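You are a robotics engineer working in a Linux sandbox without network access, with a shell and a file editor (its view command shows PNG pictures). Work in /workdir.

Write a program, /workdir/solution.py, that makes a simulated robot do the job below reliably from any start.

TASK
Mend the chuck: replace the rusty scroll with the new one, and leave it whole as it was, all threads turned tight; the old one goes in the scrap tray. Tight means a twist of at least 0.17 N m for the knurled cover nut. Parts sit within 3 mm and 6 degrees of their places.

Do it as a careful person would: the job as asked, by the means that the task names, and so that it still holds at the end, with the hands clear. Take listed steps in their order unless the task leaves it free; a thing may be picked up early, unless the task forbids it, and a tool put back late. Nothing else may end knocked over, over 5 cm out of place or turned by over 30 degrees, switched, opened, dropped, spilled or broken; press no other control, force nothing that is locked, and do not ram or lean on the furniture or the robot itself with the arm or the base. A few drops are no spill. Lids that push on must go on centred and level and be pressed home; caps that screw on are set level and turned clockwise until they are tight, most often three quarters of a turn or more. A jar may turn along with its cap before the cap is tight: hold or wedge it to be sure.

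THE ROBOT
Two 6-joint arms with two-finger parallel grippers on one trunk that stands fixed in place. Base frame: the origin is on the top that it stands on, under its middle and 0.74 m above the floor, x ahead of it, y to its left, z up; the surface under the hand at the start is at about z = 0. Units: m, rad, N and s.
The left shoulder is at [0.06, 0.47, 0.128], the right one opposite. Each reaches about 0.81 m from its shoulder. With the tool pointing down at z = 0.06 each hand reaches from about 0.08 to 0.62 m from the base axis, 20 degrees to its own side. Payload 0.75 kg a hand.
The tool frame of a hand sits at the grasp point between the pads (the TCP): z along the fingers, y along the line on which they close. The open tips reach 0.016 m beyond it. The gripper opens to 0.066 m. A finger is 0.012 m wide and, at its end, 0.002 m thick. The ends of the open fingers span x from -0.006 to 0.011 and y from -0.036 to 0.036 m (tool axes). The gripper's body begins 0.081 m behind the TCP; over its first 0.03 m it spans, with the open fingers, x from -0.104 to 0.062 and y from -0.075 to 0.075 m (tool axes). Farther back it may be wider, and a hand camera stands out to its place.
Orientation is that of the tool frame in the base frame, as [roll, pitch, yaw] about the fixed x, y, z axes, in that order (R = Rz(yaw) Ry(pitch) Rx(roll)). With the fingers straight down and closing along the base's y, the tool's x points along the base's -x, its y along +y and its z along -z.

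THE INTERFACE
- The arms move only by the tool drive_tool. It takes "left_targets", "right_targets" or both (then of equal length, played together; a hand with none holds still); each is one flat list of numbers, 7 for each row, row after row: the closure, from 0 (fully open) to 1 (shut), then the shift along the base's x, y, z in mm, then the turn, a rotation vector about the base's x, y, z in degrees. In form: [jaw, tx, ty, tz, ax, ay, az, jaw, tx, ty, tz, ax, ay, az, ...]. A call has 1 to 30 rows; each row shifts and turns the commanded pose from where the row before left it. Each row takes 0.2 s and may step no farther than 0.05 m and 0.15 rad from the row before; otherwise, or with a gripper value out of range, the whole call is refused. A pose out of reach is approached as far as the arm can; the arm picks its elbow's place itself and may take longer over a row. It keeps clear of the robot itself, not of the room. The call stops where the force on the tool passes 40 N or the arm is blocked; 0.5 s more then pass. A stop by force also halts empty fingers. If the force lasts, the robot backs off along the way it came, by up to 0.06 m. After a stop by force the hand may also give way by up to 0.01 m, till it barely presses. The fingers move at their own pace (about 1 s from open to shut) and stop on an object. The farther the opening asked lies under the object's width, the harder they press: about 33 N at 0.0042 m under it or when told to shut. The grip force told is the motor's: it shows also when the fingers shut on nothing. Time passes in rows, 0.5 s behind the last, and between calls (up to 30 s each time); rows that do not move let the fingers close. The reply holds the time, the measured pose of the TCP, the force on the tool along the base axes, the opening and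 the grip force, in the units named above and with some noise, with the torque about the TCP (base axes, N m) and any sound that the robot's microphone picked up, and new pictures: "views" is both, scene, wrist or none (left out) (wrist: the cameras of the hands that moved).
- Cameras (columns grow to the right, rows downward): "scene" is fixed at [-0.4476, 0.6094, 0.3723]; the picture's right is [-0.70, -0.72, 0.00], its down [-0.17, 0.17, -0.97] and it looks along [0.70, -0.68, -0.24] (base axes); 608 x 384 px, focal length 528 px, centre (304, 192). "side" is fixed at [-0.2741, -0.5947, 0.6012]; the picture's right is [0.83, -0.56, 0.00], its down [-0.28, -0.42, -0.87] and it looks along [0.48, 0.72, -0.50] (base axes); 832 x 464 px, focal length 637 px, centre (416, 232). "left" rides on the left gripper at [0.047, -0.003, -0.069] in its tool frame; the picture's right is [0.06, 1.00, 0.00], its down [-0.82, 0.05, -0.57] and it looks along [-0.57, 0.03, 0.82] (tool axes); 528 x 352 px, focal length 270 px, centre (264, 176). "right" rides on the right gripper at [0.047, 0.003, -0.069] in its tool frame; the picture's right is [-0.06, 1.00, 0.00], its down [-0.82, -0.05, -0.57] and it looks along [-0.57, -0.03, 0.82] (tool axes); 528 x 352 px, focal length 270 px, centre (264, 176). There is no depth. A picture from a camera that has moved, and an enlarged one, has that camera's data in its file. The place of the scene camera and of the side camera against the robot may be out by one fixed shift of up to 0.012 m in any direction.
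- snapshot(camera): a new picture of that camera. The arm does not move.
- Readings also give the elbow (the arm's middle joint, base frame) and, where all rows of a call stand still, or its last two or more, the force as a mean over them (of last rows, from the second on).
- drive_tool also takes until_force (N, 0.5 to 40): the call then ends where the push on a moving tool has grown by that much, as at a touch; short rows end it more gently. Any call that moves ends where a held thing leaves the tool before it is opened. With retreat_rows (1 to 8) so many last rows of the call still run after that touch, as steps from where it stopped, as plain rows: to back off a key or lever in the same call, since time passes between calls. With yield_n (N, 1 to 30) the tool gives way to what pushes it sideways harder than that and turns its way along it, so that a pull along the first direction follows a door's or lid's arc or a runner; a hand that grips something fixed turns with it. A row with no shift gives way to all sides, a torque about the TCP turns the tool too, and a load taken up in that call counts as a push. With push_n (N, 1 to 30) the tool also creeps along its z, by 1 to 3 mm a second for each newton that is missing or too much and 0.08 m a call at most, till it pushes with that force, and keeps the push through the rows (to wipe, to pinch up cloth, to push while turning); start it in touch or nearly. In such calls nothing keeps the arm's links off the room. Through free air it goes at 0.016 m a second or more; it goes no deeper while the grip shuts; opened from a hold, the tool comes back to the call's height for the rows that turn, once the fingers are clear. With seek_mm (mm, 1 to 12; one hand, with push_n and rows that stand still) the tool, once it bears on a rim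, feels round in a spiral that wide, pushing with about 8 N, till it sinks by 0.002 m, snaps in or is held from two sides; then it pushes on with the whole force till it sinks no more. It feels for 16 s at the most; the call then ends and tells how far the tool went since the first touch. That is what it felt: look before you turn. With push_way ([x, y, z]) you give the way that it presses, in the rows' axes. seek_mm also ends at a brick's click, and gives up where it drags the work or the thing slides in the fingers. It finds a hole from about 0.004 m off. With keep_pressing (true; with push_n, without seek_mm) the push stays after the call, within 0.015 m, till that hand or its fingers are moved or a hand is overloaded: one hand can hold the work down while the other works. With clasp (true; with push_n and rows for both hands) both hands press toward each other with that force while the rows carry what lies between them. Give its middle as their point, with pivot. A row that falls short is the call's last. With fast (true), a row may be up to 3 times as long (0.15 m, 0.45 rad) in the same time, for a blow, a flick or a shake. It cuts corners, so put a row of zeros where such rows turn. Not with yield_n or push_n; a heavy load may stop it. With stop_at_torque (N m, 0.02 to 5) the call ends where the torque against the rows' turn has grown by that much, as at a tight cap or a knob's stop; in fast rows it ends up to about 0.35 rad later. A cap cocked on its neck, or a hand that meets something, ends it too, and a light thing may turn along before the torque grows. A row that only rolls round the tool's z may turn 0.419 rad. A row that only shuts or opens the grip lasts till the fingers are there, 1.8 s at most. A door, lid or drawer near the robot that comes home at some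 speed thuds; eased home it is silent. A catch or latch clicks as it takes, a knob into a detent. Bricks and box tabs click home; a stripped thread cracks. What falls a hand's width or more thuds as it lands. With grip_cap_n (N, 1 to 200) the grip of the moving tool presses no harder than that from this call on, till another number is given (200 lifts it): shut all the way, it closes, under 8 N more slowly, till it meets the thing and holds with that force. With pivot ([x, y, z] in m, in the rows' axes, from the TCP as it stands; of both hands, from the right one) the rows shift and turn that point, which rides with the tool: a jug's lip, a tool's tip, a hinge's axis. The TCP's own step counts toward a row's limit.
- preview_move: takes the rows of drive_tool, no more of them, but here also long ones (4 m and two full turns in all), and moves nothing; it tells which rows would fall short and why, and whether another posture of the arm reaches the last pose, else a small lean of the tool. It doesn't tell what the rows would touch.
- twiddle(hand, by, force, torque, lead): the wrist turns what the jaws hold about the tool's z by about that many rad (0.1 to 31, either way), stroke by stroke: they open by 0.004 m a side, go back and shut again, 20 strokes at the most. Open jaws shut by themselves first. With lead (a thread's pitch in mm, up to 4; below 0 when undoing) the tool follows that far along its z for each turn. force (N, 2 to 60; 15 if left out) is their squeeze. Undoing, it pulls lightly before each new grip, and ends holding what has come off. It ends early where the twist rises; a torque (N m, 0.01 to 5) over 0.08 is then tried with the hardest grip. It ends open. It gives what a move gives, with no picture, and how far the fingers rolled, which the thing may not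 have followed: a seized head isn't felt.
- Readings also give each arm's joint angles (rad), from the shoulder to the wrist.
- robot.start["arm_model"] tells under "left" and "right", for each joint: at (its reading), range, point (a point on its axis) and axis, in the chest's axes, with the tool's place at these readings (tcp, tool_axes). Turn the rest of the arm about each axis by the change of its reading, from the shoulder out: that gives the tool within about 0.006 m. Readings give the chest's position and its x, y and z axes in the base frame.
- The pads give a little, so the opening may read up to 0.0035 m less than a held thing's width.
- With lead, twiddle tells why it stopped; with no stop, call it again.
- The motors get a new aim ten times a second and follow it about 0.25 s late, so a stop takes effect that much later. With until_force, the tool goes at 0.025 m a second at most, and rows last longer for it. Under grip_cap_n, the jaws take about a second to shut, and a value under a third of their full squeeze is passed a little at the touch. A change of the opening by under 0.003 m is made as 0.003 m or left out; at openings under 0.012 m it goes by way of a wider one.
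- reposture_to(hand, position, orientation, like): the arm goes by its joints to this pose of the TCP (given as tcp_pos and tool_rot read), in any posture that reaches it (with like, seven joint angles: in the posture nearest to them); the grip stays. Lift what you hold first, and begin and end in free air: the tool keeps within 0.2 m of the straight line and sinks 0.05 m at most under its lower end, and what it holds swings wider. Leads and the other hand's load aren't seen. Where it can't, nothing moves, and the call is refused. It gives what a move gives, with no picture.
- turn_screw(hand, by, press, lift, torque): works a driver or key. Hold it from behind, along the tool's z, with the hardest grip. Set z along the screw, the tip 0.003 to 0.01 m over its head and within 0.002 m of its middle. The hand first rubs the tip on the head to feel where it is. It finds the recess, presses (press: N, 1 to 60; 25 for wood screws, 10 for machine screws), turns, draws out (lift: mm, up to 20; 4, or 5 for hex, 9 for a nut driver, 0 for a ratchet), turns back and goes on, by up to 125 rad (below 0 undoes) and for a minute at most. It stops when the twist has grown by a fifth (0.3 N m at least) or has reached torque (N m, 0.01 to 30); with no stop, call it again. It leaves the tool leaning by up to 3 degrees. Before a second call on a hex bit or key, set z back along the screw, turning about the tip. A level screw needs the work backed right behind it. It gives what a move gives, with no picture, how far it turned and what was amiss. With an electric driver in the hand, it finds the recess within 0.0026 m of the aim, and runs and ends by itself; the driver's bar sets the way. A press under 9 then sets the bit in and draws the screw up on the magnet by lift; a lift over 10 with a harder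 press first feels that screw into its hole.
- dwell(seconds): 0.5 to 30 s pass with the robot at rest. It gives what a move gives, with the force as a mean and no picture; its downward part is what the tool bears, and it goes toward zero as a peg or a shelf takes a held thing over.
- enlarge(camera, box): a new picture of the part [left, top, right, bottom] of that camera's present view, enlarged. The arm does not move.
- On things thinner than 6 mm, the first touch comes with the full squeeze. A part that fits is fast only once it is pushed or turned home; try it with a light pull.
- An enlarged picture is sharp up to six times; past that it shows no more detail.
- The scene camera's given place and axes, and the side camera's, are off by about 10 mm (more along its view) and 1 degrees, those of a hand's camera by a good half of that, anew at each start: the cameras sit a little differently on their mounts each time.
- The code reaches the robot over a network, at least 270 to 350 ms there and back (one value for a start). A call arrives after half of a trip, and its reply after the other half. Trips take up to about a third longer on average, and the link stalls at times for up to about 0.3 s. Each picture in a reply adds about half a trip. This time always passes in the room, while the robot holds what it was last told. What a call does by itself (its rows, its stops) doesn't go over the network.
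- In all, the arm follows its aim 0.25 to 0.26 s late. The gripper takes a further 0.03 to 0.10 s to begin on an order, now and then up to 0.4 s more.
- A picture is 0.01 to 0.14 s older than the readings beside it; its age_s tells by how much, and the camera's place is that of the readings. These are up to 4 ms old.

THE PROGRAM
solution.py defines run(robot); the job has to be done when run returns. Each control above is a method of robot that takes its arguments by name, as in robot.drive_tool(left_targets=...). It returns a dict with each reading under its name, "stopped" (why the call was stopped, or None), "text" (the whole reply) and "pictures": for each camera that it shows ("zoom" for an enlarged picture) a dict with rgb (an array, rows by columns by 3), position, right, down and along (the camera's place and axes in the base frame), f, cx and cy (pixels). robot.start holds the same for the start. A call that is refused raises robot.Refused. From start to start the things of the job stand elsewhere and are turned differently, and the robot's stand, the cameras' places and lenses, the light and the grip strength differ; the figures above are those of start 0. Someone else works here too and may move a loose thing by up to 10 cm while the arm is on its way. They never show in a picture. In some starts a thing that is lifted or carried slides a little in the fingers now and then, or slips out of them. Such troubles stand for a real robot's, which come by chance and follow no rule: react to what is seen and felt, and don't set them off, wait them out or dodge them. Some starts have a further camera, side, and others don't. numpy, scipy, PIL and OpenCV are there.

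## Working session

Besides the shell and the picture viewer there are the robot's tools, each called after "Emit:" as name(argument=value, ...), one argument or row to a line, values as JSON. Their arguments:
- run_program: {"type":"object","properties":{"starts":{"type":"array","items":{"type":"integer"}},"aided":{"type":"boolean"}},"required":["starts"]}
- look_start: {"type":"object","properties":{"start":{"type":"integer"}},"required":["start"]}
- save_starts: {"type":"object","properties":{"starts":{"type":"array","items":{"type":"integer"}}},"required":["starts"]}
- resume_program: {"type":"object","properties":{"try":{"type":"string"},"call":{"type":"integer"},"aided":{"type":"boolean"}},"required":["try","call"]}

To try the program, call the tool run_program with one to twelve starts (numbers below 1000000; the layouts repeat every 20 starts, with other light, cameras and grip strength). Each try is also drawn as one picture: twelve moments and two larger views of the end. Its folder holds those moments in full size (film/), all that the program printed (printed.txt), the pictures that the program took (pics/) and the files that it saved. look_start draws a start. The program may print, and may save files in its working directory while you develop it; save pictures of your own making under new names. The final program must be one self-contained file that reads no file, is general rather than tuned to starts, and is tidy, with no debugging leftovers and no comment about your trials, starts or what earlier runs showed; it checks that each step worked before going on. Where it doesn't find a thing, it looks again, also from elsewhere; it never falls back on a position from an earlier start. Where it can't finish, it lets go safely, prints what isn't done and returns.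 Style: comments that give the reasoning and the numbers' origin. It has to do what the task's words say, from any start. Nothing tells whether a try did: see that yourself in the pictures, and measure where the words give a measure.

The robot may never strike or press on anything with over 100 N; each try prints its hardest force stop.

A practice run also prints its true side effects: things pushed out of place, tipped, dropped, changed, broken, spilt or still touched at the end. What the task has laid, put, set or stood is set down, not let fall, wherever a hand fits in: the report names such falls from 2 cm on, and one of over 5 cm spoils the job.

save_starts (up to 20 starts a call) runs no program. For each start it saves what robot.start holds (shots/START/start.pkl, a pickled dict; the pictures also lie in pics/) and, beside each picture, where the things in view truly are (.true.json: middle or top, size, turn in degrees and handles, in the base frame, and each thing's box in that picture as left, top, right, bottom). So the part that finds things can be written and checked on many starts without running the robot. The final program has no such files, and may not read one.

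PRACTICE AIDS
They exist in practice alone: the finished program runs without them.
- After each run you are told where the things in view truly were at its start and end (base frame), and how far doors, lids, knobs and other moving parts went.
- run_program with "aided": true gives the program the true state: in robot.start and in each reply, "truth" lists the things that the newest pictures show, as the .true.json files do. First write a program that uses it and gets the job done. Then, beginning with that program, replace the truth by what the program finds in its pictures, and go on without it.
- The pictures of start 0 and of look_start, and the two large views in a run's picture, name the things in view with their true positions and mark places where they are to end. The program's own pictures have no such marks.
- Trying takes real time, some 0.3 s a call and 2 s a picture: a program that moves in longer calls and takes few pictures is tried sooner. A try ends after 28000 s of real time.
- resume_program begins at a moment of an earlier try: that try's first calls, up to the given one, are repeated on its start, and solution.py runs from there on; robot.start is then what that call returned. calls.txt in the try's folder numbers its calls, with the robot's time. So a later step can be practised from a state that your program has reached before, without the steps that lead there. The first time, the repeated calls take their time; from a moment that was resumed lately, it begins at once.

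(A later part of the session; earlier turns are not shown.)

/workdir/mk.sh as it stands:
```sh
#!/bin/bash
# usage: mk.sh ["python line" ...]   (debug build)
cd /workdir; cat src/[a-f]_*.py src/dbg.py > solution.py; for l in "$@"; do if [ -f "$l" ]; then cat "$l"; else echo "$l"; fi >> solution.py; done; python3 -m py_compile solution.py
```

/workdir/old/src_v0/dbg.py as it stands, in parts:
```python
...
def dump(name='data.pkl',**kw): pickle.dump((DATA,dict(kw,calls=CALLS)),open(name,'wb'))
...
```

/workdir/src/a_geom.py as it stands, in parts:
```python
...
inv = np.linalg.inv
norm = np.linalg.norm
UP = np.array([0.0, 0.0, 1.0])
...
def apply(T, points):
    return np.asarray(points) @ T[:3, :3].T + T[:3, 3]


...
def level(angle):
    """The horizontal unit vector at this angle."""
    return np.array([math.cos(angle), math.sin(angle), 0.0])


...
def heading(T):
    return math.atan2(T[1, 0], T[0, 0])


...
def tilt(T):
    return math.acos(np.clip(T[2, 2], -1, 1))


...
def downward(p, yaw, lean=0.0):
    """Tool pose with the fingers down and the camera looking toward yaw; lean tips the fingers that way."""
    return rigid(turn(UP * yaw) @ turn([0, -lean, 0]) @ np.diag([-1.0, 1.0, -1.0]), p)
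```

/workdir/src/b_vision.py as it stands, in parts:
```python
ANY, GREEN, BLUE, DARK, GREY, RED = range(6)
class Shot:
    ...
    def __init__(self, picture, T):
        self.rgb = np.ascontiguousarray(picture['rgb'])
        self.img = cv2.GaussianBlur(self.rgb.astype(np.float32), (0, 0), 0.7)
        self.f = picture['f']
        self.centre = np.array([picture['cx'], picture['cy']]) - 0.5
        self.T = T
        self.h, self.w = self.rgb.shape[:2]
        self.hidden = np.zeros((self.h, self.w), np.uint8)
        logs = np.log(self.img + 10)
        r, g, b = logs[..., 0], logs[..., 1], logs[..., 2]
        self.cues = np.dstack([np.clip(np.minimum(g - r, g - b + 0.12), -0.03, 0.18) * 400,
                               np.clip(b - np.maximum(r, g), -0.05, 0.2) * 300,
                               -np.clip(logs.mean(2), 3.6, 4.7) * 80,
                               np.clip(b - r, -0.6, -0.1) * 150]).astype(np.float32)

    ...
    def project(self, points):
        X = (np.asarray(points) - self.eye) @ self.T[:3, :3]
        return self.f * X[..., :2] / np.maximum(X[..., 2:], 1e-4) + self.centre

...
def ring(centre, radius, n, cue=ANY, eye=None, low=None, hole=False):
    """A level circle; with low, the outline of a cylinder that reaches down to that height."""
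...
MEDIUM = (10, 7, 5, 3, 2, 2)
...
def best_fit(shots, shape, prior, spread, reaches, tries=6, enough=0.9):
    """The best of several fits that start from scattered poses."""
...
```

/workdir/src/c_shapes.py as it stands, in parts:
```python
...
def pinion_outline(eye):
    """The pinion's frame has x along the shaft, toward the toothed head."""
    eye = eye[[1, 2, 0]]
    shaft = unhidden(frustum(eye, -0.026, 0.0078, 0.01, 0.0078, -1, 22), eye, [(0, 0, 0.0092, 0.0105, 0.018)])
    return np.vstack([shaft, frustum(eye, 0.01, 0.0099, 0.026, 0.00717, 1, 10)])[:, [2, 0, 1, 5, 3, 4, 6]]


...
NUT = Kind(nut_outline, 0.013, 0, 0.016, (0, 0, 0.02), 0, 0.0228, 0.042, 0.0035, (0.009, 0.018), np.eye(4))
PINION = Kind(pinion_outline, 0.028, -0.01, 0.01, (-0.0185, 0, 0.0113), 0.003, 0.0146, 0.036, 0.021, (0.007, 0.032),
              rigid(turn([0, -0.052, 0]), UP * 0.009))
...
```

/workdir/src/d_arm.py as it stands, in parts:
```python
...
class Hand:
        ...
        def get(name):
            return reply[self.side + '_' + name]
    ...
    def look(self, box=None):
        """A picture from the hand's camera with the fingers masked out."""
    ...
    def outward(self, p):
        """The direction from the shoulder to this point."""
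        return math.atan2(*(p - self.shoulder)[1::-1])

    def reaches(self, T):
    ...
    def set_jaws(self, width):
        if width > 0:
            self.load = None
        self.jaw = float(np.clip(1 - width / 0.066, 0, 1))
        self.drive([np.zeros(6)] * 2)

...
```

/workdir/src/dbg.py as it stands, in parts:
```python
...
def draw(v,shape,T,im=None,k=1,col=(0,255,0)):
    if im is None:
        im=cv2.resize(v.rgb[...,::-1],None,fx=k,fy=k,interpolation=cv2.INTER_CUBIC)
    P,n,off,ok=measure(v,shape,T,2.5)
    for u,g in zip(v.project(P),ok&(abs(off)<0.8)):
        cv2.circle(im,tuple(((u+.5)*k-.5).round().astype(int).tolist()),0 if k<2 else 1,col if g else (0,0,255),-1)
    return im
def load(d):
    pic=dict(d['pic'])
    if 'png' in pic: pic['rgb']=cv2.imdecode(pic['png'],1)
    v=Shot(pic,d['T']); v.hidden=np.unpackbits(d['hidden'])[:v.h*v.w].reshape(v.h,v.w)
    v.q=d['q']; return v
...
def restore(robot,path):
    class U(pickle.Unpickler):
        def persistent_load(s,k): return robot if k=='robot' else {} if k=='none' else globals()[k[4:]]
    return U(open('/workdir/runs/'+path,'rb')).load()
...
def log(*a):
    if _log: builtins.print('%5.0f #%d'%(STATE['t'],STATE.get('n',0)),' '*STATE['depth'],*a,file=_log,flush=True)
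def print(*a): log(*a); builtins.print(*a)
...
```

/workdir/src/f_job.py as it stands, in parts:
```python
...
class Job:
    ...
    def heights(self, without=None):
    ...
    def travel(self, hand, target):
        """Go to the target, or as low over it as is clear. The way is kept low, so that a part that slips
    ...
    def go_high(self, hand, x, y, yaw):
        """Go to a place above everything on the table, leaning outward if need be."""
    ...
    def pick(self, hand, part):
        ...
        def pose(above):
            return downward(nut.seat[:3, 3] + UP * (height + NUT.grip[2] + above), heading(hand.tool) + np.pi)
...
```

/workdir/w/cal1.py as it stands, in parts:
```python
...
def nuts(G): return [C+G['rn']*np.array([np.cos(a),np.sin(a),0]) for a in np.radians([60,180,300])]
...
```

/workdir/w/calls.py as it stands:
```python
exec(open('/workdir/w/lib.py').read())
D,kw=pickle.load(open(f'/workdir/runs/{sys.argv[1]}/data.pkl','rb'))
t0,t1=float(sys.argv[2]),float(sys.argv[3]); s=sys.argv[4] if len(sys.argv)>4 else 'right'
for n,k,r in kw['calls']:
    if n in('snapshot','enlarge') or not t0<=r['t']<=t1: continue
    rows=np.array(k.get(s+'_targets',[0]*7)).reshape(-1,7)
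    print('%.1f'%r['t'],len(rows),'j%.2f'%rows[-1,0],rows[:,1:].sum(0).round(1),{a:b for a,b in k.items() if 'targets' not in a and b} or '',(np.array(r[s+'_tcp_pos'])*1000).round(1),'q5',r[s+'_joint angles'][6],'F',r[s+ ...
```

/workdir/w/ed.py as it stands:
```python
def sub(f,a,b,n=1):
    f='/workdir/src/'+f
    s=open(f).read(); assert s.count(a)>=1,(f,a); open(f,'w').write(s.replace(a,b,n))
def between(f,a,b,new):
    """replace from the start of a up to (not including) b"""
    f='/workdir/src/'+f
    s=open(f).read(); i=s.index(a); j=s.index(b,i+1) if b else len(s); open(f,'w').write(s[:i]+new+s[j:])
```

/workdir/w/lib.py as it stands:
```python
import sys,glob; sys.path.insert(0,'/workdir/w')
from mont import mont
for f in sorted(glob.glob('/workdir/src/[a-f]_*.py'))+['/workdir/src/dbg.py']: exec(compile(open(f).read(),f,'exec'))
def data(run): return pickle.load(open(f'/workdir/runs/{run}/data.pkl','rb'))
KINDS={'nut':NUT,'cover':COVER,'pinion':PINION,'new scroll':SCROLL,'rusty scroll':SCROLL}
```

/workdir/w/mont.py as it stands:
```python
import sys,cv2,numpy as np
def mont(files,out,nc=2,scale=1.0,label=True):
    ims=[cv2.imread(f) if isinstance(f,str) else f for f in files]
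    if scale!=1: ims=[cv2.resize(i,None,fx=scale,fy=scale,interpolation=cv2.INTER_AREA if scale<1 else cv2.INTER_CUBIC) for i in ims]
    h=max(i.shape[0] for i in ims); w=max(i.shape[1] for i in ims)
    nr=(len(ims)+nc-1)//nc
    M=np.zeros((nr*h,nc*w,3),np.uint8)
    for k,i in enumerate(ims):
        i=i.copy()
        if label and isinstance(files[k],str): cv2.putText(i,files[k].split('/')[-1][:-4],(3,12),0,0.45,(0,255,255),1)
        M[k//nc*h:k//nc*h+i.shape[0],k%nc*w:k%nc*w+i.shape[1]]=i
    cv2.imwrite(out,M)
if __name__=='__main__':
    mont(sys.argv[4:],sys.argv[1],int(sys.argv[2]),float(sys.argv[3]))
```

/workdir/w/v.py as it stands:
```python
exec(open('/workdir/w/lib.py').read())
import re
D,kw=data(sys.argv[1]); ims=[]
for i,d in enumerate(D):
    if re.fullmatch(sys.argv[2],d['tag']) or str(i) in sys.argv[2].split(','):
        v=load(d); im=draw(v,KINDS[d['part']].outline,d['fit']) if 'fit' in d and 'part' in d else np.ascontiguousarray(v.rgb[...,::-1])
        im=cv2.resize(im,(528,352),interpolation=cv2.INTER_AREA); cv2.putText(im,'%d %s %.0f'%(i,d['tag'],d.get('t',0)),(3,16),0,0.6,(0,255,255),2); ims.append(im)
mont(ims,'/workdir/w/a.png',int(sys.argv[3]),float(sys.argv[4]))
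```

View /workdir/w/a.png

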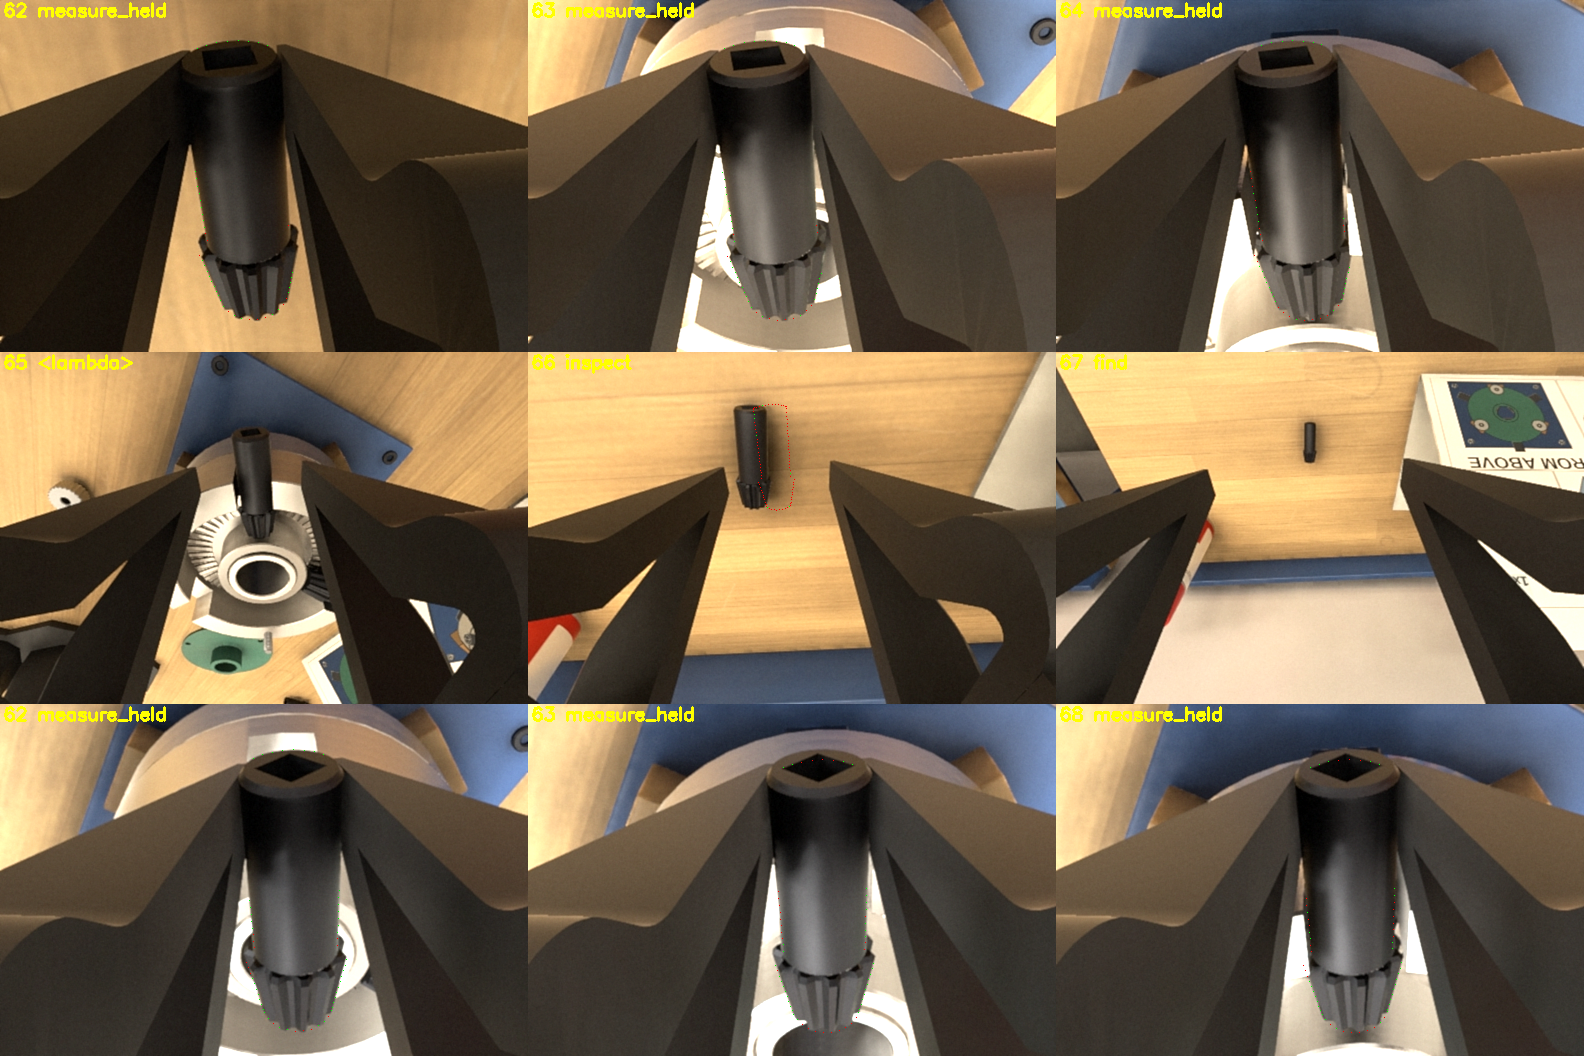

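```bash
cd /workdir && cat > w/map.py <<'E'
exec(open('/workdir/w/lib.py').read())
class R: pass
def mapim(job,extra=()):
    h=job.heights(); tb=job.table
    im=np.zeros(h.shape+(3,),np.uint8); im[tb.bare]=(90,150,190); im[~tb.bare]=(60,60,60)
    m=h>0.005; im[m]=(im[m]*0.4+0.6*cv2.applyColorMap(np.clip(h/0.3*255,0,255).astype(np.uint8),cv2.COLORMAP_JET)[m]).astype(np.uint8)
    for mask,col in extra: im[mask]=col
    im=cv2.resize(im[::-1,::-1],None,fx=2,fy=2,interpolation=cv2.INTER_NEAREST)
    px=lambda p:(int((380-(p[1]-tb.CORNER[1])/tb.CELL)*2),int((220-(p[0]-tb.CORNER[0])/tb.CELL)*2))
    for r in (0.21,0.52,0.6): cv2.circle(im,px(job.right.shoulder),int(r/tb.CELL*2),(255,255,255),1)
    for p in job.parts:
        if p.pose is not None: cv2.circle(im,px(p.pose[:3,3]),int(p.kind.radius/tb.CELL*2),(0,255,0),1)
    return im
if __name__=='__main__':
    mont([mapim(restore(R(),a)[2]) for a in sys.argv[1:]],'/workdir/w/a.png',2,1.0)
E
python3 w/map.py 029_start12/cp_6.pkl 029_start17/cp_9.pkl 029_start15/cp_9.pkl 029_start14/cp_9.pkl
```

```text
(no output)
```

View /workdir/w/a.png

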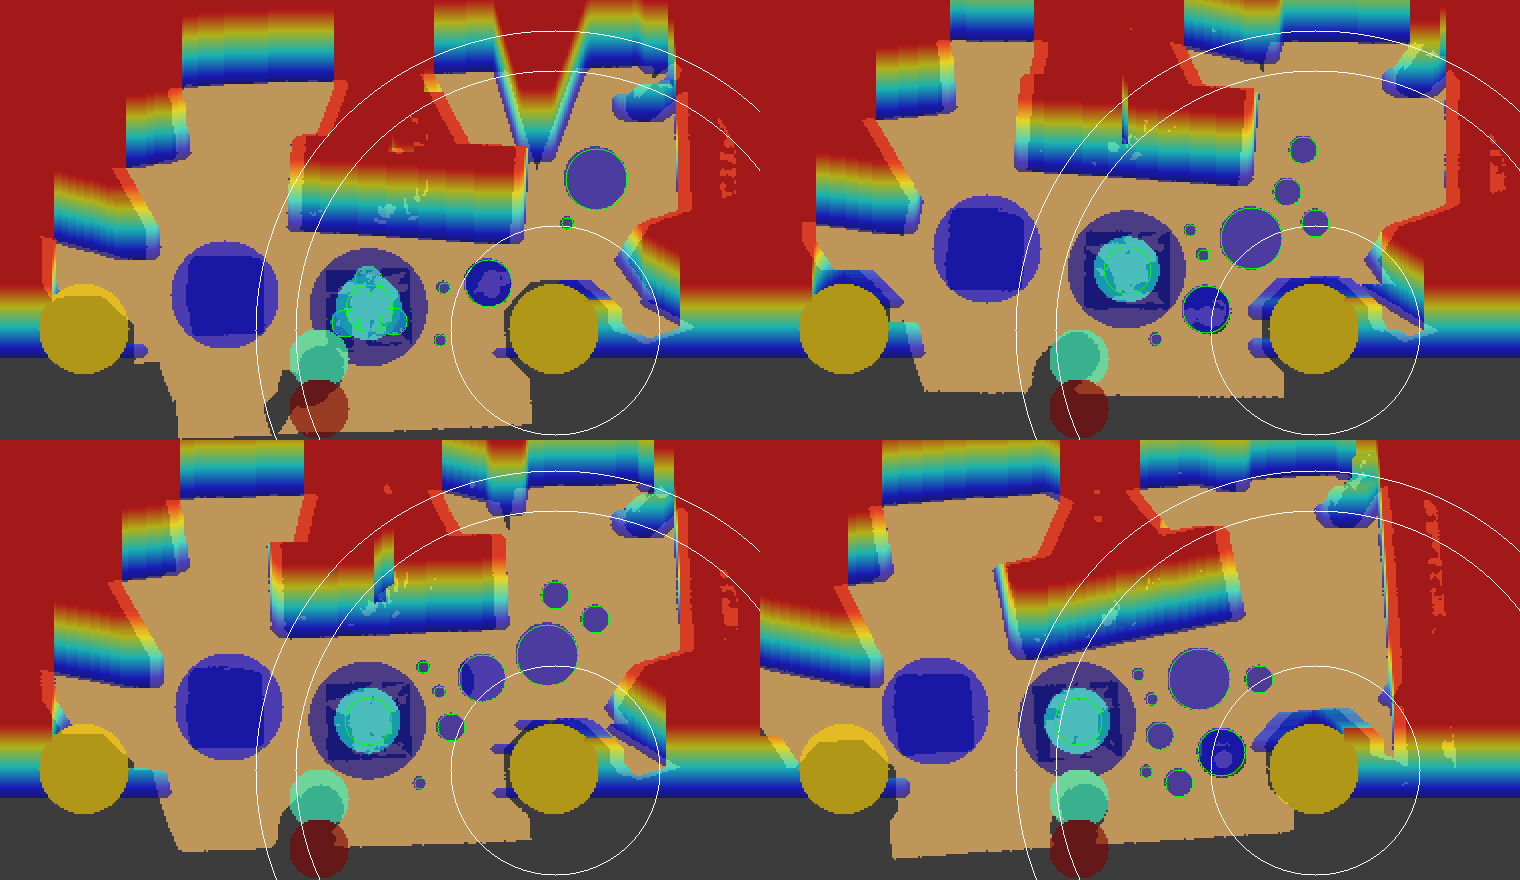

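```bash
cd /workdir && cat > w/slides.py <<'E'
exec(open('/workdir/w/lib.py').read())
for f in sorted(glob.glob('/workdir/runs/%s_*'%sys.argv[1])):
    D,kw=data(f.split('/')[-1]); out=[]; prev=None
    for i,d in enumerate(D):
        if d['tag']=='measure_held' and 'fit' in d:
            T=d['fit']; tr=[t for t in d['truth'] if d['part'] in t['name'] and 'centre' in t]
            if not tr: continue
            t=min(tr,key=lambda t:norm(np.array(t['centre'])-T[:3,3])); k=KINDS[d['part']]
            rel=(d['tool'][2,3]-(t['centre'][2]-(k.top+k.bottom)/2)-k.grip[2])*1000
            out.append('%s%+.0f'%(d['part'][0] if d['part']!='new scroll' else 'S',rel))
    print(f.split('_')[-1],' '.join(out))
E
python3 w/slides.py 029; sed -n '/== 3 /,$p' runs/029_start0/log.txt | cut -c1-160; python3 w/calls.py 029_start0 478 500 | cut -c1-200
```

```text
start0 n+2 n+3
start10 n-2 n-2 n-2 n-1 n-2 n-1 c-1 c+0 p+1 p-0 p-0 p+0 p-2 p-3 r-0 r+1 S-2 S-2 S-2 p-5 p-3 p-4 p-4 p-3 p-1 p-2 p-2 p-2 p-2 p-2 p-2 p-2 c+1 c+0 c-0 n-4 n-4 n-4 n+1 n+0 n+0 n-2 n-2 n-1
start11 n-1 n+1 n-0 n-0 n-0 n+1 c-4 c-1 p-3 p-3 p-4 p+2 p-1 p-0 r-0 r+2 S-1 S-2 S-3 p-3 p-2 p-3 p-2 p-1 p-3 p-3 p-3 p-3 p-3 p-3 p-4 p-1 p-2 p-3 c-0 c-1 c-1 n-3 n-3 n-3 n-3 n-3 n-3 n-1 n-1 n-1
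start12 n-1 n-0 n-1 n+0 n-1 n+1 c-1 c+2 p-2
start13 n-1 n+1 n-2 n-2 n-1 n-0 c-1 c+1 p+2 p+1 p-0 p-1 p-1 p-2 r-2 r-2 S-2 S-1 S-1 p-2 p-1 p-2 p-3 p-3 p-3 p-3 p-2 p-2 c+0 c+0 c+0 n-1 n-2 n-2 n-3 n-2 n-2 n-2 n-2 n-2
start14 n-2 n-2 n-2 n-1 n-1 n-2 c-1 c-2 p-3 p-2 p-1 p+1 p-2 p-3 r-2 r+0 S-1 S-1 S-0 p-3 p-2 p-2 p-3 p-1 p-2 p-2 p-2 p-3 p-2 p-2 c+0 c+0 c+1 n-1 n-0 n-1 n-3 n-3 n-2 n-2 n-1 n-1
start15 n-2 n-2 n+1 n+1 n-1 n-1 c-2 c-2 p-3 p-1 p-1 p-4 p-1 p-4 r+0 r+1 S-1 S-0 S-0 p-3 p-3 p-3 p-5 p-2 p-3 p-5 p-1 p-2 c-1 c-0 c-0 n-2 n-2 n-2 n+0 n-1 n-0 n-4 n-3 n-3
start17 n-3 n-1 n-1 n-0 n-1 n-0 c-2 c+1 p-2 p-2 p-0 p+3 p-1 p-3 r-0 r+1 S+1 S-1 S-2 S-1 S-1 p-3 p-3 p-4 p-2 p-5 p-5 p-4 p-1 p-2 c-0 c-1 c-2 n-2 n-3 n-3 n-1 n-1 n-1 n+1 n+0 n+0
start3 n+2 n+1 n+0 n+1 n-4 n-3 c-1 c-0 p-0 p-1 p-2 p-3 p-3 p-3 r-3 r-2 S-1 S-1 S-1 p-2 p-2 p-2 p-4 p-3 p-3 p-2 p-2 p-2 c-1 c+0 c-0 n+0 n+11 n+10 n-3 n-3 n-3 n-2 n-2 n-2
start5 n+0 n+0 n-1 n-1 n-1 n-1 c-1 c-2 p-1 p-1 p-2 p-1 p-1 p-2 r-0 r+1 S-0 S+0 S-0 p-2 p-2 p-2 p-2 p-3 p-3 p-4 p-2 p-3 c-1 c+0 c-0 n-2 n-2 n-2 n-1 n-1 n-1 n-1 n-1 n-1
start8 n-1 n-2 n-2 n-1 n-1 n-0 c-1 c-0 p-4 p-6 p-2 p-2 p+2 p-1 r-0 r+2 S-2 S-2 S-2 p-5 p-3 p-2 p-5 p-3 p-3 p-5 p-2 p-2 c+1 c+0 c-0 n-5 n-4 n-4 n-1 n-2 n-2 n-3 n-3 n-3
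start9 n-2 n-1 n-1 n-0 n-1 n-1 c-0 c-0 p+1 p+0 p-2 p-2 p-0 p-0 r+1 r+3 S-1 S-1 S-1 p-3 p-3 p-3 p-3 p-3 p-3 p-2 p-2 p-3 p-3 p-3 c-1 c-0 c-0 n-0 n+0 n-0 n-0 n-2 n-3 n-3 n-3 n-1 n-2 n-1
  331 #175  == 3 take off nut 2 cp call 175
  358 #189  stroke -0.5->0.49  Tz -0.11 e[ 1.1 -0.4 19. ] F[-0. -2.  1.]
  489 #266  The nut slipped out.
  499 #271  inspect nut FAIL pic22 s0.39/104 [107.3 4.2 92.0 y3 t0.0] true [114   0 106] y23 t0 d
  557 #296  GIVEUP in 3 take off nut 2 : the nut is not in sight
479.1 1 j0.36 [-2.2  0.1 -9.4 -0.4  0.3  0.3]  [114.1  -8.4 129.3] q5 2.803 F [1.4, 1.3, 2.2] Tz -0.04 w 0.0421 0.1  
480.1 1 j0.36 [ 1.3 -1.3 -5.3 -0.   0.3  0. ]  [112.7  -9.6 121.5] q5 2.8 F [0.7, 2.6, 1.7] Tz -0.05 w 0.0421 0.1  
481.1 1 j0.36 [ 3.6  0.8 -0.6  0.3 -0.3 -0. ]  [115.3  -9.8 121. ] q5 2.794 F [-1.2, -1.7, 1.2] Tz -0.08 w 0.0421 0.0  
482.8 2 j1.00 [0. 0. 0. 0. 0. 0.]  [115.1  -9.5 120.9] q5 2.794 F [-0.8, -0.3, 3.9] Tz -0.03 w 0.023 33.5  
486.7 15 j1.00 [  0.    0.    0.   26.   -3.6 319.8] {'fast': True, 'stop_at_torque': 0.15} [114.2  -9.  121.3] q5 -2.805 F [-0.8, 5.0, 6.5] Tz -0.05 w 0.023 33.0  
487.7 1 j1.00 [ 0.2  1.3 12.8  1.2 -0.2  0.1]  [114.5 -10.  122.8] q5 -2.808 F [-1.7, 0.2, -4.6] Tz -0.02 w 0.023 33.4  
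488.8 1 j1.00 [-2.5  0.7  9.5  0.2 -0.   0.2]  [114.4 -10.5 128.8] q5 -2.808 F [0.2, 1.7, -4.2] Tz 0.04 w 0.0238 0.1  
490.2 2 j0.36 [0. 0. 0. 0. 0. 0.]  [114.6 -10.4 130.6] q5 -2.808 F [0.6, -0.4, -3.1] Tz 0.03 w 0.0417 0.0  
491.4 2 j0.36 [-0.4 -1.2 30.   0.   0.   0.4]  [115.  -10.7 158.4] q5 -2.803 F [1.0, 1.1, -3.4] Tz 0.06 w 0.0417 0.0  
492.7 2 j0.36 [0. 0. 0. 0. 0. 0.]  [115.1 -10.6 158.9] q5 -2.803 F [-0.5, 0.7, -3.2] Tz 0.08 w 0.0417 0.0  
498.7 25 j0.36 [   0.     0.7    1.6  -12.3    5.2 -158.5]  [114.5  -9.6 171.7] q5 -0.035 F [-0.7, -6.0, -1.7] Tz 0.06 w 0.0417 0.1  
```

```bash
cd /workdir && python3 w/v.py 029_start0 19,20,21,22,23,24 3 1.0
```

```text
(no output)
```

View /workdir/w/a.png

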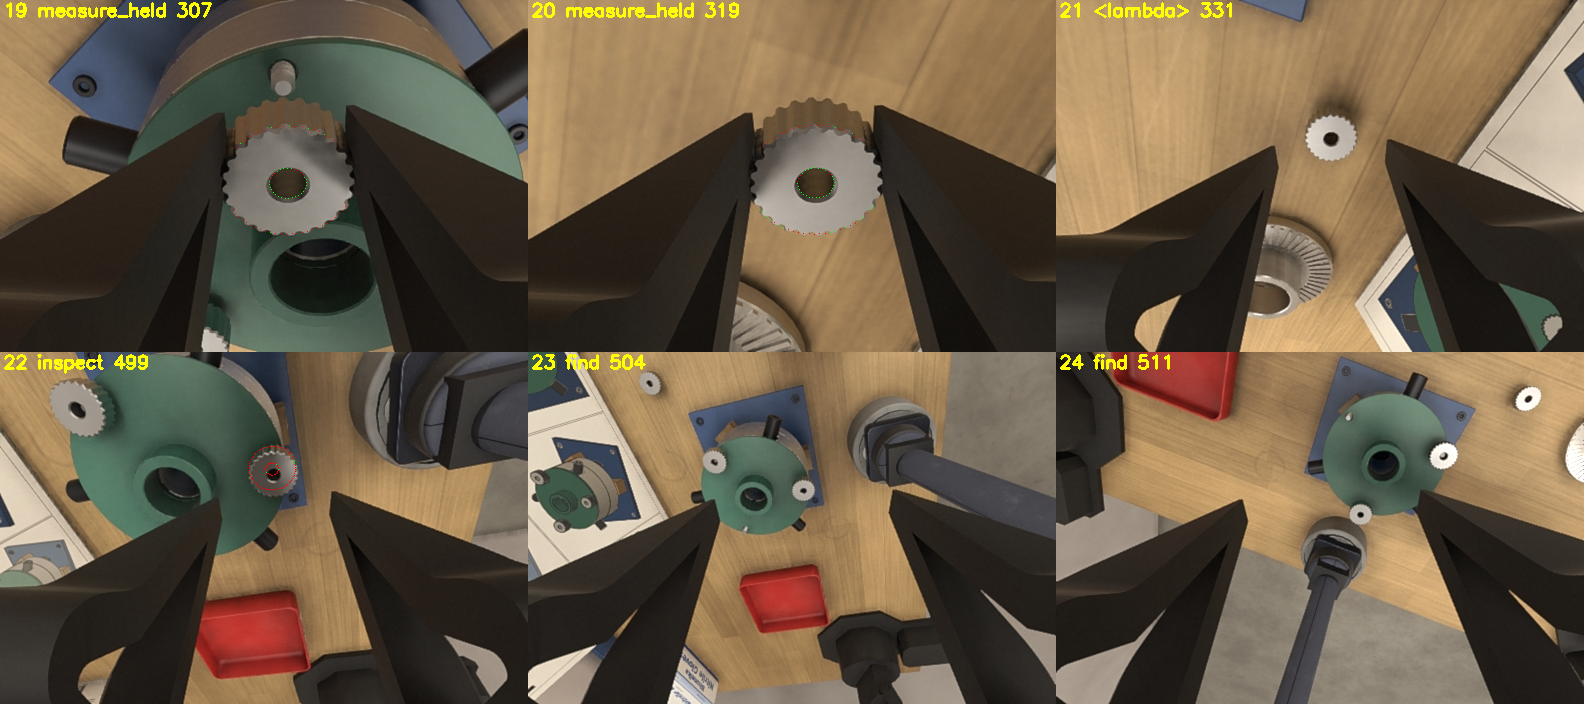

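```bash
cd /workdir && cat > w/seat.py <<'E'
exec(open('/workdir/w/lib.py').read())
class R: pass
def nut_any(eye): return np.vstack([ring(UP * 0.01576, 0.01205, 72), ring(UP * 0.0157, 0.00334, 32, DARK)])
res={}
for f in sorted(glob.glob('/workdir/runs/029_*')):
    run=f.split('/')[-1]
    if not os.path.exists(f+'/cp_17.pkl'): continue
    D,kw=data(run); job=restore(R(),run+'/cp_17.pkl')[2]; C=job.chuck
    c0=[t for t in D[0]['truth'] if 'cover' in t['name'] and 'nut' not in t['name']][0]['centre']
    for i,d in enumerate(D):
        if d['tag']=='<lambda>' and norm(d['tool'][:2,3]-C[:2,3])<0.085 and d['tool'][2,3]>0.1:
            name=D[i-1].get('part') if D[i-1]['tag']=='measure_held' and D[i-1]['t']>d['t']-10 else 'nut'
            part=min([p for p in job.parts if p.name==name],key=lambda p:norm(p.seat[:2,3]-d['tool'][:2,3])); k=part.kind
            v=load(d); spread=np.array([0.003,0.003,0.002 if k is not PINION else 0.001,0.01,0.01,0.03])
            shape=nut_any if k is NUT else k.outline
            fit=best_fit([v],shape,part.seat,spread,MEDIUM,tries=4,enough=0.85)
            t=min([t for t in d['truth'] if name in t['name'] and 'centre' in t],key=lambda t:norm(np.array(t['centre'])-fit.T[:3,3]))
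            true=np.array(t['centre'])-[c0[0],c0[1],0]-UP*(k.top+k.bottom)/2
            got=apply(inv(C),fit.T[:3,3]); e=got-true
            if k is PINION: e=e@(inv(C)@part.seat)[:3,:3]
            res.setdefault(name,[]).append(np.r_[fit.score,e*1000,np.degrees(tilt(fit.T))])
for n,a in res.items():
    a=np.array(a); print(n,len(a)); print('  min',a.min(0).round(2),'\n  mean',a.mean(0).round(2),'\n  max',a.max(0).round(2),'\n  sd',a.std(0).round(2))
E
python3 w/seat.py
```

```text
new scroll 10
  min [ 0.63 -0.32  0.25 -2.39  0.1 ] 
  mean [ 0.76  0.26  0.78 -1.8   0.37] 
  max [ 0.9   0.68  1.38 -1.28  0.61] 
  sd [0.09 0.3  0.44 0.37 0.16]
pinion 30
  min [ 0.5  -4.14 -1.43 -1.86  0.03] 
  mean [ 0.61  0.11 -0.05 -0.95  0.12] 
  max [0.72 1.88 0.64 0.   0.22] 
  sd [0.06 1.34 0.5  0.42 0.05]
cover 10
  min [ 0.73 -1.1  -0.56 -0.71  0.03] 
  mean [ 0.81  0.05  0.2  -0.28  0.1 ] 
  max [0.89 0.73 0.72 0.16 0.18] 
  sd [0.04 0.55 0.34 0.29 0.04]
nut 30
  min [ 0.68 -1.41 -0.8  -0.47  0.01] 
  mean [ 0.81 -0.52 -0.23  0.61  0.05] 
  max [0.92 0.55 0.63 1.79 0.12] 
  sd [0.06 0.54 0.34 0.55 0.03]
```

```bash
cd /workdir && cat > w/seat2.py <<'E'
exec(open('/workdir/w/lib.py').read())
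class R: pass
def cases():
  for f in sorted(glob.glob('/workdir/runs/029_*')):
    run=f.split('/')[-1]
    if not os.path.exists(f+'/cp_17.pkl'): continue
    D,kw=data(run); job=restore(R(),run+'/cp_17.pkl')[2]; C=job.chuck
    c0=[t for t in D[0]['truth'] if 'cover' in t['name'] and 'nut' not in t['name']][0]['centre']
    for i,d in enumerate(D):
        if d['tag']=='<lambda>' and norm(d['tool'][:2,3]-C[:2,3])<0.085 and d['tool'][2,3]>0.1 and D[i-1].get('part')=='pinion':
            part=min(job.pinions,key=lambda p:norm(p.seat[:2,3]-d['tool'][:2,3]))
            t=min([t for t in d['truth'] if 'pinion' in t['name']],key=lambda t:norm(np.array(t['centre'])-part.seat[:3,3]))
            yield run,i,d,part.seat,apply(C,np.array(t['centre'])-[c0[0],c0[1],0])
CS=list(cases()); pickle.dump(CS,open('/workdir/w/pin_cases.pkl','wb'))
ims=[]
for run,i,d,seat,true in CS:
    v=load(d); fit=best_fit([v],pinion_outline,seat,np.array([0.003,0.003,0.001,0.01,0.01,0.03]),MEDIUM,tries=4,enough=0.85)
    e=(fit.T[:3,3]-true)@seat[:3,:3]*1000
    im=draw(v,pinion_outline,fit.T,k=3); c=((v.project(seat[:3,3])+.5)*3).astype(int); im=cv2.convertScaleAbs(im[max(0,c[1]-230):c[1]+190,c[0]-110:c[0]+110],alpha=1.4)
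    im=cv2.resize(im,(220,420)); cv2.putText(im,'%.1f s%.2f'%(e[0],fit.score),(3,16),0,0.6,(0,255,255),2); ims.append((abs(e[0]),im))
ims.sort(key=lambda a:-a[0]); mont([m for _,m in ims[:7]],'/workdir/w/a.png',7,1.0)
E
python3 w/seat2.py
```

```text
(no output)
```

View /workdir/w/a.png

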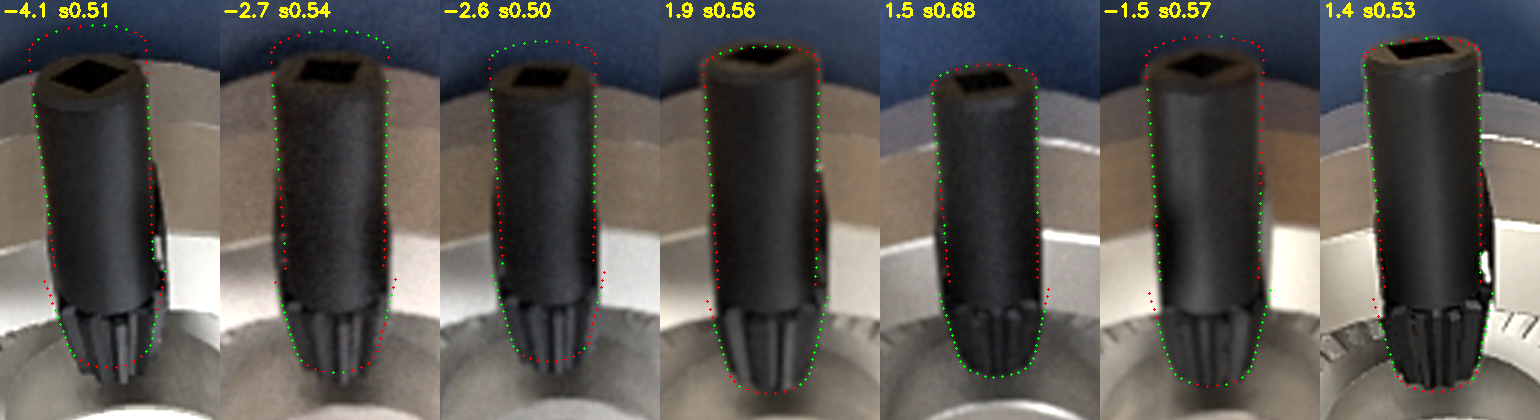

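```bash
cd /workdir && python3 - <<'E'
exec(open('/workdir/w/ed.py').read())
sub('b_vision.py','''        self.cues = np.dstack([np.clip(np.minimum(g - r, g - b + 0.12), -0.03, 0.18) * 400,
                               np.clip(b - np.maximum(r, g), -0.05, 0.2) * 300,
                               -np.clip(logs.mean(2), 3.6, 4.7) * 80,
''','''        blue = np.clip(b - np.maximum(r, g), -0.05, 0.2) * 300
        self.cues = np.dstack([np.clip(np.minimum(g - r, g - b + 0.12), -0.03, 0.18) * 400, blue,
                               -np.clip(logs.mean(2), 3.6, 4.7) * 80 - np.maximum(blue, 20),
''')
E
cat > w/seat3.py <<'E'
exec(open('/workdir/w/lib.py').read())
CS=pickle.load(open('/workdir/w/pin_cases.pkl','rb'))
def cut(eye):
    o=pinion_outline(eye); return o[(o[:,0]<-0.009)|(o[:,0]>0.013)]
for name,shape in (('full',pinion_outline),('cut',cut)):
  for sp in ([0.003,0.003,0.001,0.01,0.01,0.03],[0.003,0.003,0.0003,0.005,0.005,0.02]):
    E=[]
    for run,i,d,seat,true in CS:
        v=load(d); fit=best_fit([v],shape,seat,np.array(sp),MEDIUM,tries=4,enough=0.85)
        E.append(np.r_[fit.score,(fit.T[:3,3]-true)@seat[:3,:3]*1000])
    E=np.array(E); print(name,sp[2],'min',E.min(0).round(2),'mean',E.mean(0).round(2),'max',E.max(0).round(2),'sd',E.std(0).round(2))
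E
python3 w/seat3.py
```

```text
full 0.001 min [ 0.54 -0.59 -1.27 -1.85] mean [ 0.67  0.55 -0.03 -1.08] max [ 0.8   1.56  0.64 -0.08] sd [0.07 0.5  0.48 0.36]
full 0.0003 min [ 0.49 -1.01 -1.24 -0.23] mean [ 0.59  0.23  0.   -0.1 ] max [ 0.7   1.06  0.61 -0.02] sd [0.06 0.51 0.46 0.05]
cut 0.001 min [ 0.54 -0.6  -1.29 -1.83] mean [ 0.77  0.57 -0.03 -1.06] max [0.89 1.47 0.66 0.02] sd [0.09 0.5  0.47 0.37]
cut 0.0003 min [ 0.47 -0.98 -1.24 -0.18] mean [ 0.68  0.25 -0.01 -0.1 ] max [0.85 1.02 0.67 0.01] sd [0.08 0.52 0.46 0.05]
```

```bash
cd /workdir && grep '== 11\|== 15' runs/029_start8/log.txt; cat > w/x_drop.py <<'E'
RESUME='029_start8/cp_11.pkl'
def drop(job,part,x,y,z,lean=0.0):
    h=job.right; job.pick(h,part)
    T=downward([x,y,z],h.outward(np.array([x,y,0])) if part.kind is NUT else heading(h.tool)+np.pi,lean)
    job.travel(h,T); h.set_jaws(0.066); h.robot.dwell(seconds=3); part.pose=None
    log('dropped',part.name)
    for a in (0,2.1,-2.1):
        yaw=1.6+a
        if job.go_high(h,*(np.array([x,y,0])-0.08*level(yaw))[:2],yaw): h.look()
    log([(t['centre'],t['yaw'],t['tilt']) for t in STATE['truth'] if part.name in t['name']])
def close_looks(job):
    h=job.right; job.go_high(h,0.17,-0.2,1.57); h.look(); seen={tuple(t['centre']):t for t in STATE['truth'] if 'nut' in t['name'] or 'pinion' in t['name']}
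    job.go_high(h,0.22,-0.25,3.3); h.look(); seen.update({tuple(t['centre']):t for t in STATE['truth'] if 'nut' in t['name'] or 'pinion' in t['name']})
    for c,t in seen.items():
        c=np.array(c)+job.chuck[:3,3]-[0.17,-0.05,0]
        for a in (0,1.0,-1.0):
            T=downward(c+UP*0.06,h.outward(c)+a)
            if h.reaches(T): job.travel(h,T); h.look()
def steps(self):
    c=self.chuck[:3,3]
    S=[lambda:drop(self,self.nuts[0],0.3,-0.2,0.14,0.6),lambda:drop(self,self.nuts[1],c[0]+0.035,c[1]-0.068,0.14),lambda:drop(self,self.nuts[2],0.33,-0.42,0.13,-0.5),
       lambda:drop(self,self.pinions[0],c[0]+0.02,c[1]+0.02,0.135),lambda:drop(self,self.pinions[1],c[0]-0.04,c[1]-0.075,0.135),lambda:drop(self,self.pinions[2],0.25,-0.3,0.13),lambda:close_looks(self)]
    return [('x',None)]*11+[('drop',s) for s in S]
Job.steps=steps
E
./mk.sh w/x_drop.py
```

```text
  988 #584  == 11 fit pinion 1 cp call 584
 1188 #723  == 15 screw on nut 1 cp call 723
```

Emit:
resume_program(
  try="029_start8",
  call=584,
  aided=true,
)

```text
start 8: the program ran to its end; ended at 1462 s after 220 calls; force stops 0; side effects: none; picture: runs/030_start8/film.png
truly, at the start (base frame, m): new scroll middle [0.258, -0.315, 0.016], turned -37.0 degrees; green back cover middle [0.17, -0.05, 0.1], turned -90.0 degrees; bevel pinion middle [0.226, -0.05, 0.077], turned 89.0 degrees; bevel pinion middle [0.142, -0.001, 0.077], turned -150.0 degrees; bevel pinion middle [0.142, -0.099, 0.077], turned 151.0 degrees; knurled cover nut middle [0.198, -0.098, 0.1], turned -90.0 degrees; knurled cover nut middle [0.198, -0.002, 0.1], turned -90.0 degrees; knurled cover nut middle [0.115, -0.05, 0.1], turned -90.0 degrees; scrap top [0.2, 0.23, 0.004], turned -90.0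 degrees; leaflet middle [0.46, 0.001, 0.133], turned -82.0 degrees; scrap tray middle [0.2, 0.23, 0.016], turned -90.0 degrees; lid middle [0.55, -0.61, 0.153], turned -90.0 degrees
truly, at the end (base frame, m): new scroll middle [0.17, -0.05, 0.071], turned 6.0 degrees; green back cover middle [0.12, -0.243, 0.012], turned -90.0 degrees; bevel pinion middle [0.182, -0.019, 0.075], turned -109.0 degrees; bevel pinion middle [0.216, -0.176, 0.009], turned 8.0 degrees; bevel pinion middle [0.244, -0.275, 0.009], turned -20.0 degrees; knurled cover nut middle [0.246, -0.183, 0.008], turned 80.0 degrees; knurled cover nut middle [0.291, -0.175, 0.008], turned 16.0 degrees; knurled cover nut middle [0.268, -0.417, 0.008], turned 65.0 degrees; rusty scroll middle [0.204, 0.234, 0.02], turned -90.0 degrees; scrap top [0.2, 0.23, 0.004], turned -90.0 degrees; scrap tray middle [0.2, 0.23, 0.016], turned -90.0 degrees; lid middle [0.55, -0.61, 0.153], turned -90.0 degrees; box of nitrile gloves middle [0.53, 0.43, 0.033], turned -85.0 degrees
DONE 312s real, 22 cpu
```

```bash
cd /workdir; d=$(ls -d runs/* | tail -1); echo $d; grep -v measure_held $d/log.txt | cut -c1-260; python3 w/v.py $(basename $d) 'drop' 6 0.55
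```

```text
runs/030_start8
    0 #0  == 11 drop cp call 584
  995 #587  inspect nut ok pic0 s0.81/104 [353.4 -86.5 -3.0 y28 t0.1] true [329 -75   8] y52 t0 d[ 0.8  0.1 -3. ]
 1015 #601  HEARD thud
 1019 #602  dropped nut
 1038 #609  [([0.245, -0.182, 0.008], 80.0, 0), ([0.291, -0.175, 0.008], 16.0, 0), ([0.042, -0.143, 0.008], 81.0, 0)]
 1038 #609  == 12 drop cp call 609
 1048 #613  inspect nut ok pic5 s0.82/104 [63.4 -143.6 0.5 y58 t0.1] true [  42 -143    8] y81 t0 d[-0.1 -0.7  0.5]
 1074 #628  dropped nut
 1092 #635  [([0.246, -0.183, 0.008], 80.0, 0), ([0.291, -0.175, 0.008], 16.0, 0), ([0.254, -0.184, 0.024], -172.0, 0)]
 1092 #635  == 13 drop cp call 635
 1103 #639  inspect nut FAIL pic10 s0.54/104 [264.7 -190.3 0.0 y57 t0.0] true [ 246 -183    8] y80 t0 d
 1122 #648  inspect nut ok pic13 s0.75/104 [273.6 -192.5 13.3 y-0 t0.5] true [ 254 -184   24] y-172 t0 d[ 4.5 -1.2 13.3]
 1143 #662  HEARD thud
 1147 #663  dropped nut
 1167 #670  [([0.246, -0.183, 0.008], 80.0, 0), ([0.291, -0.175, 0.008], 16.0, 0), ([0.268, -0.417, 0.008], 65.0, 180)]
 1167 #670  == 14 drop cp call 670
 1178 #674  inspect pinion FAIL pic18 s0.29/90 [335.0 -167.8 9.0 y118 t3.0] true [ 330 -149    9] y-156 t93 d
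 1206 #685  inspect pinion ok pic21 s0.97/90 [350.8 -160.8 6.4 y111 t3.1] true [ 330 -149    9] y-156 t93 d[-2.5  1.1 -2.6]
 1234 #703  dropped pinion
 1253 #710  [([0.182, -0.019, 0.075], -109.0, 93), ([0.345, -0.231, 0.009], -142.0, 93), ([0.37, -0.313, 0.009], 45.0, 93)]
 1253 #710  == 15 drop cp call 710
 1268 #717  inspect pinion ok pic27 s0.97/90 [362.2 -243.8 6.4 y-55 t2.7] true [ 345 -231    9] y-142 t93 d[ 9.5  4.5 -2.6]
 1289 #731  HEARD thud
 1293 #732  dropped pinion
 1315 #739  [([0.182, -0.019, 0.075], -109.0, 93), ([0.216, -0.176, 0.009], 8.0, 93), ([0.37, -0.313, 0.009], 45.0, 93)]
 1315 #739  == 16 drop cp call 739
 1328 #743  inspect pinion ok pic32 s0.96/90 [383.7 -326.3 6.9 y56 t2.8] true [ 370 -313    9] y45 t93 d[-0.7  0.8 -2.1]
 1349 #758  HEARD thud
 1353 #759  dropped pinion
 1363 #763  [([0.182, -0.019, 0.075], -109.0, 93), ([0.216, -0.176, 0.009], 8.0, 93), ([0.244, -0.275, 0.009], -20.0, 93)]
 1363 #763  == 17 drop cp call 763
 1461 #804  DONE 312s real, 22 cpu
```

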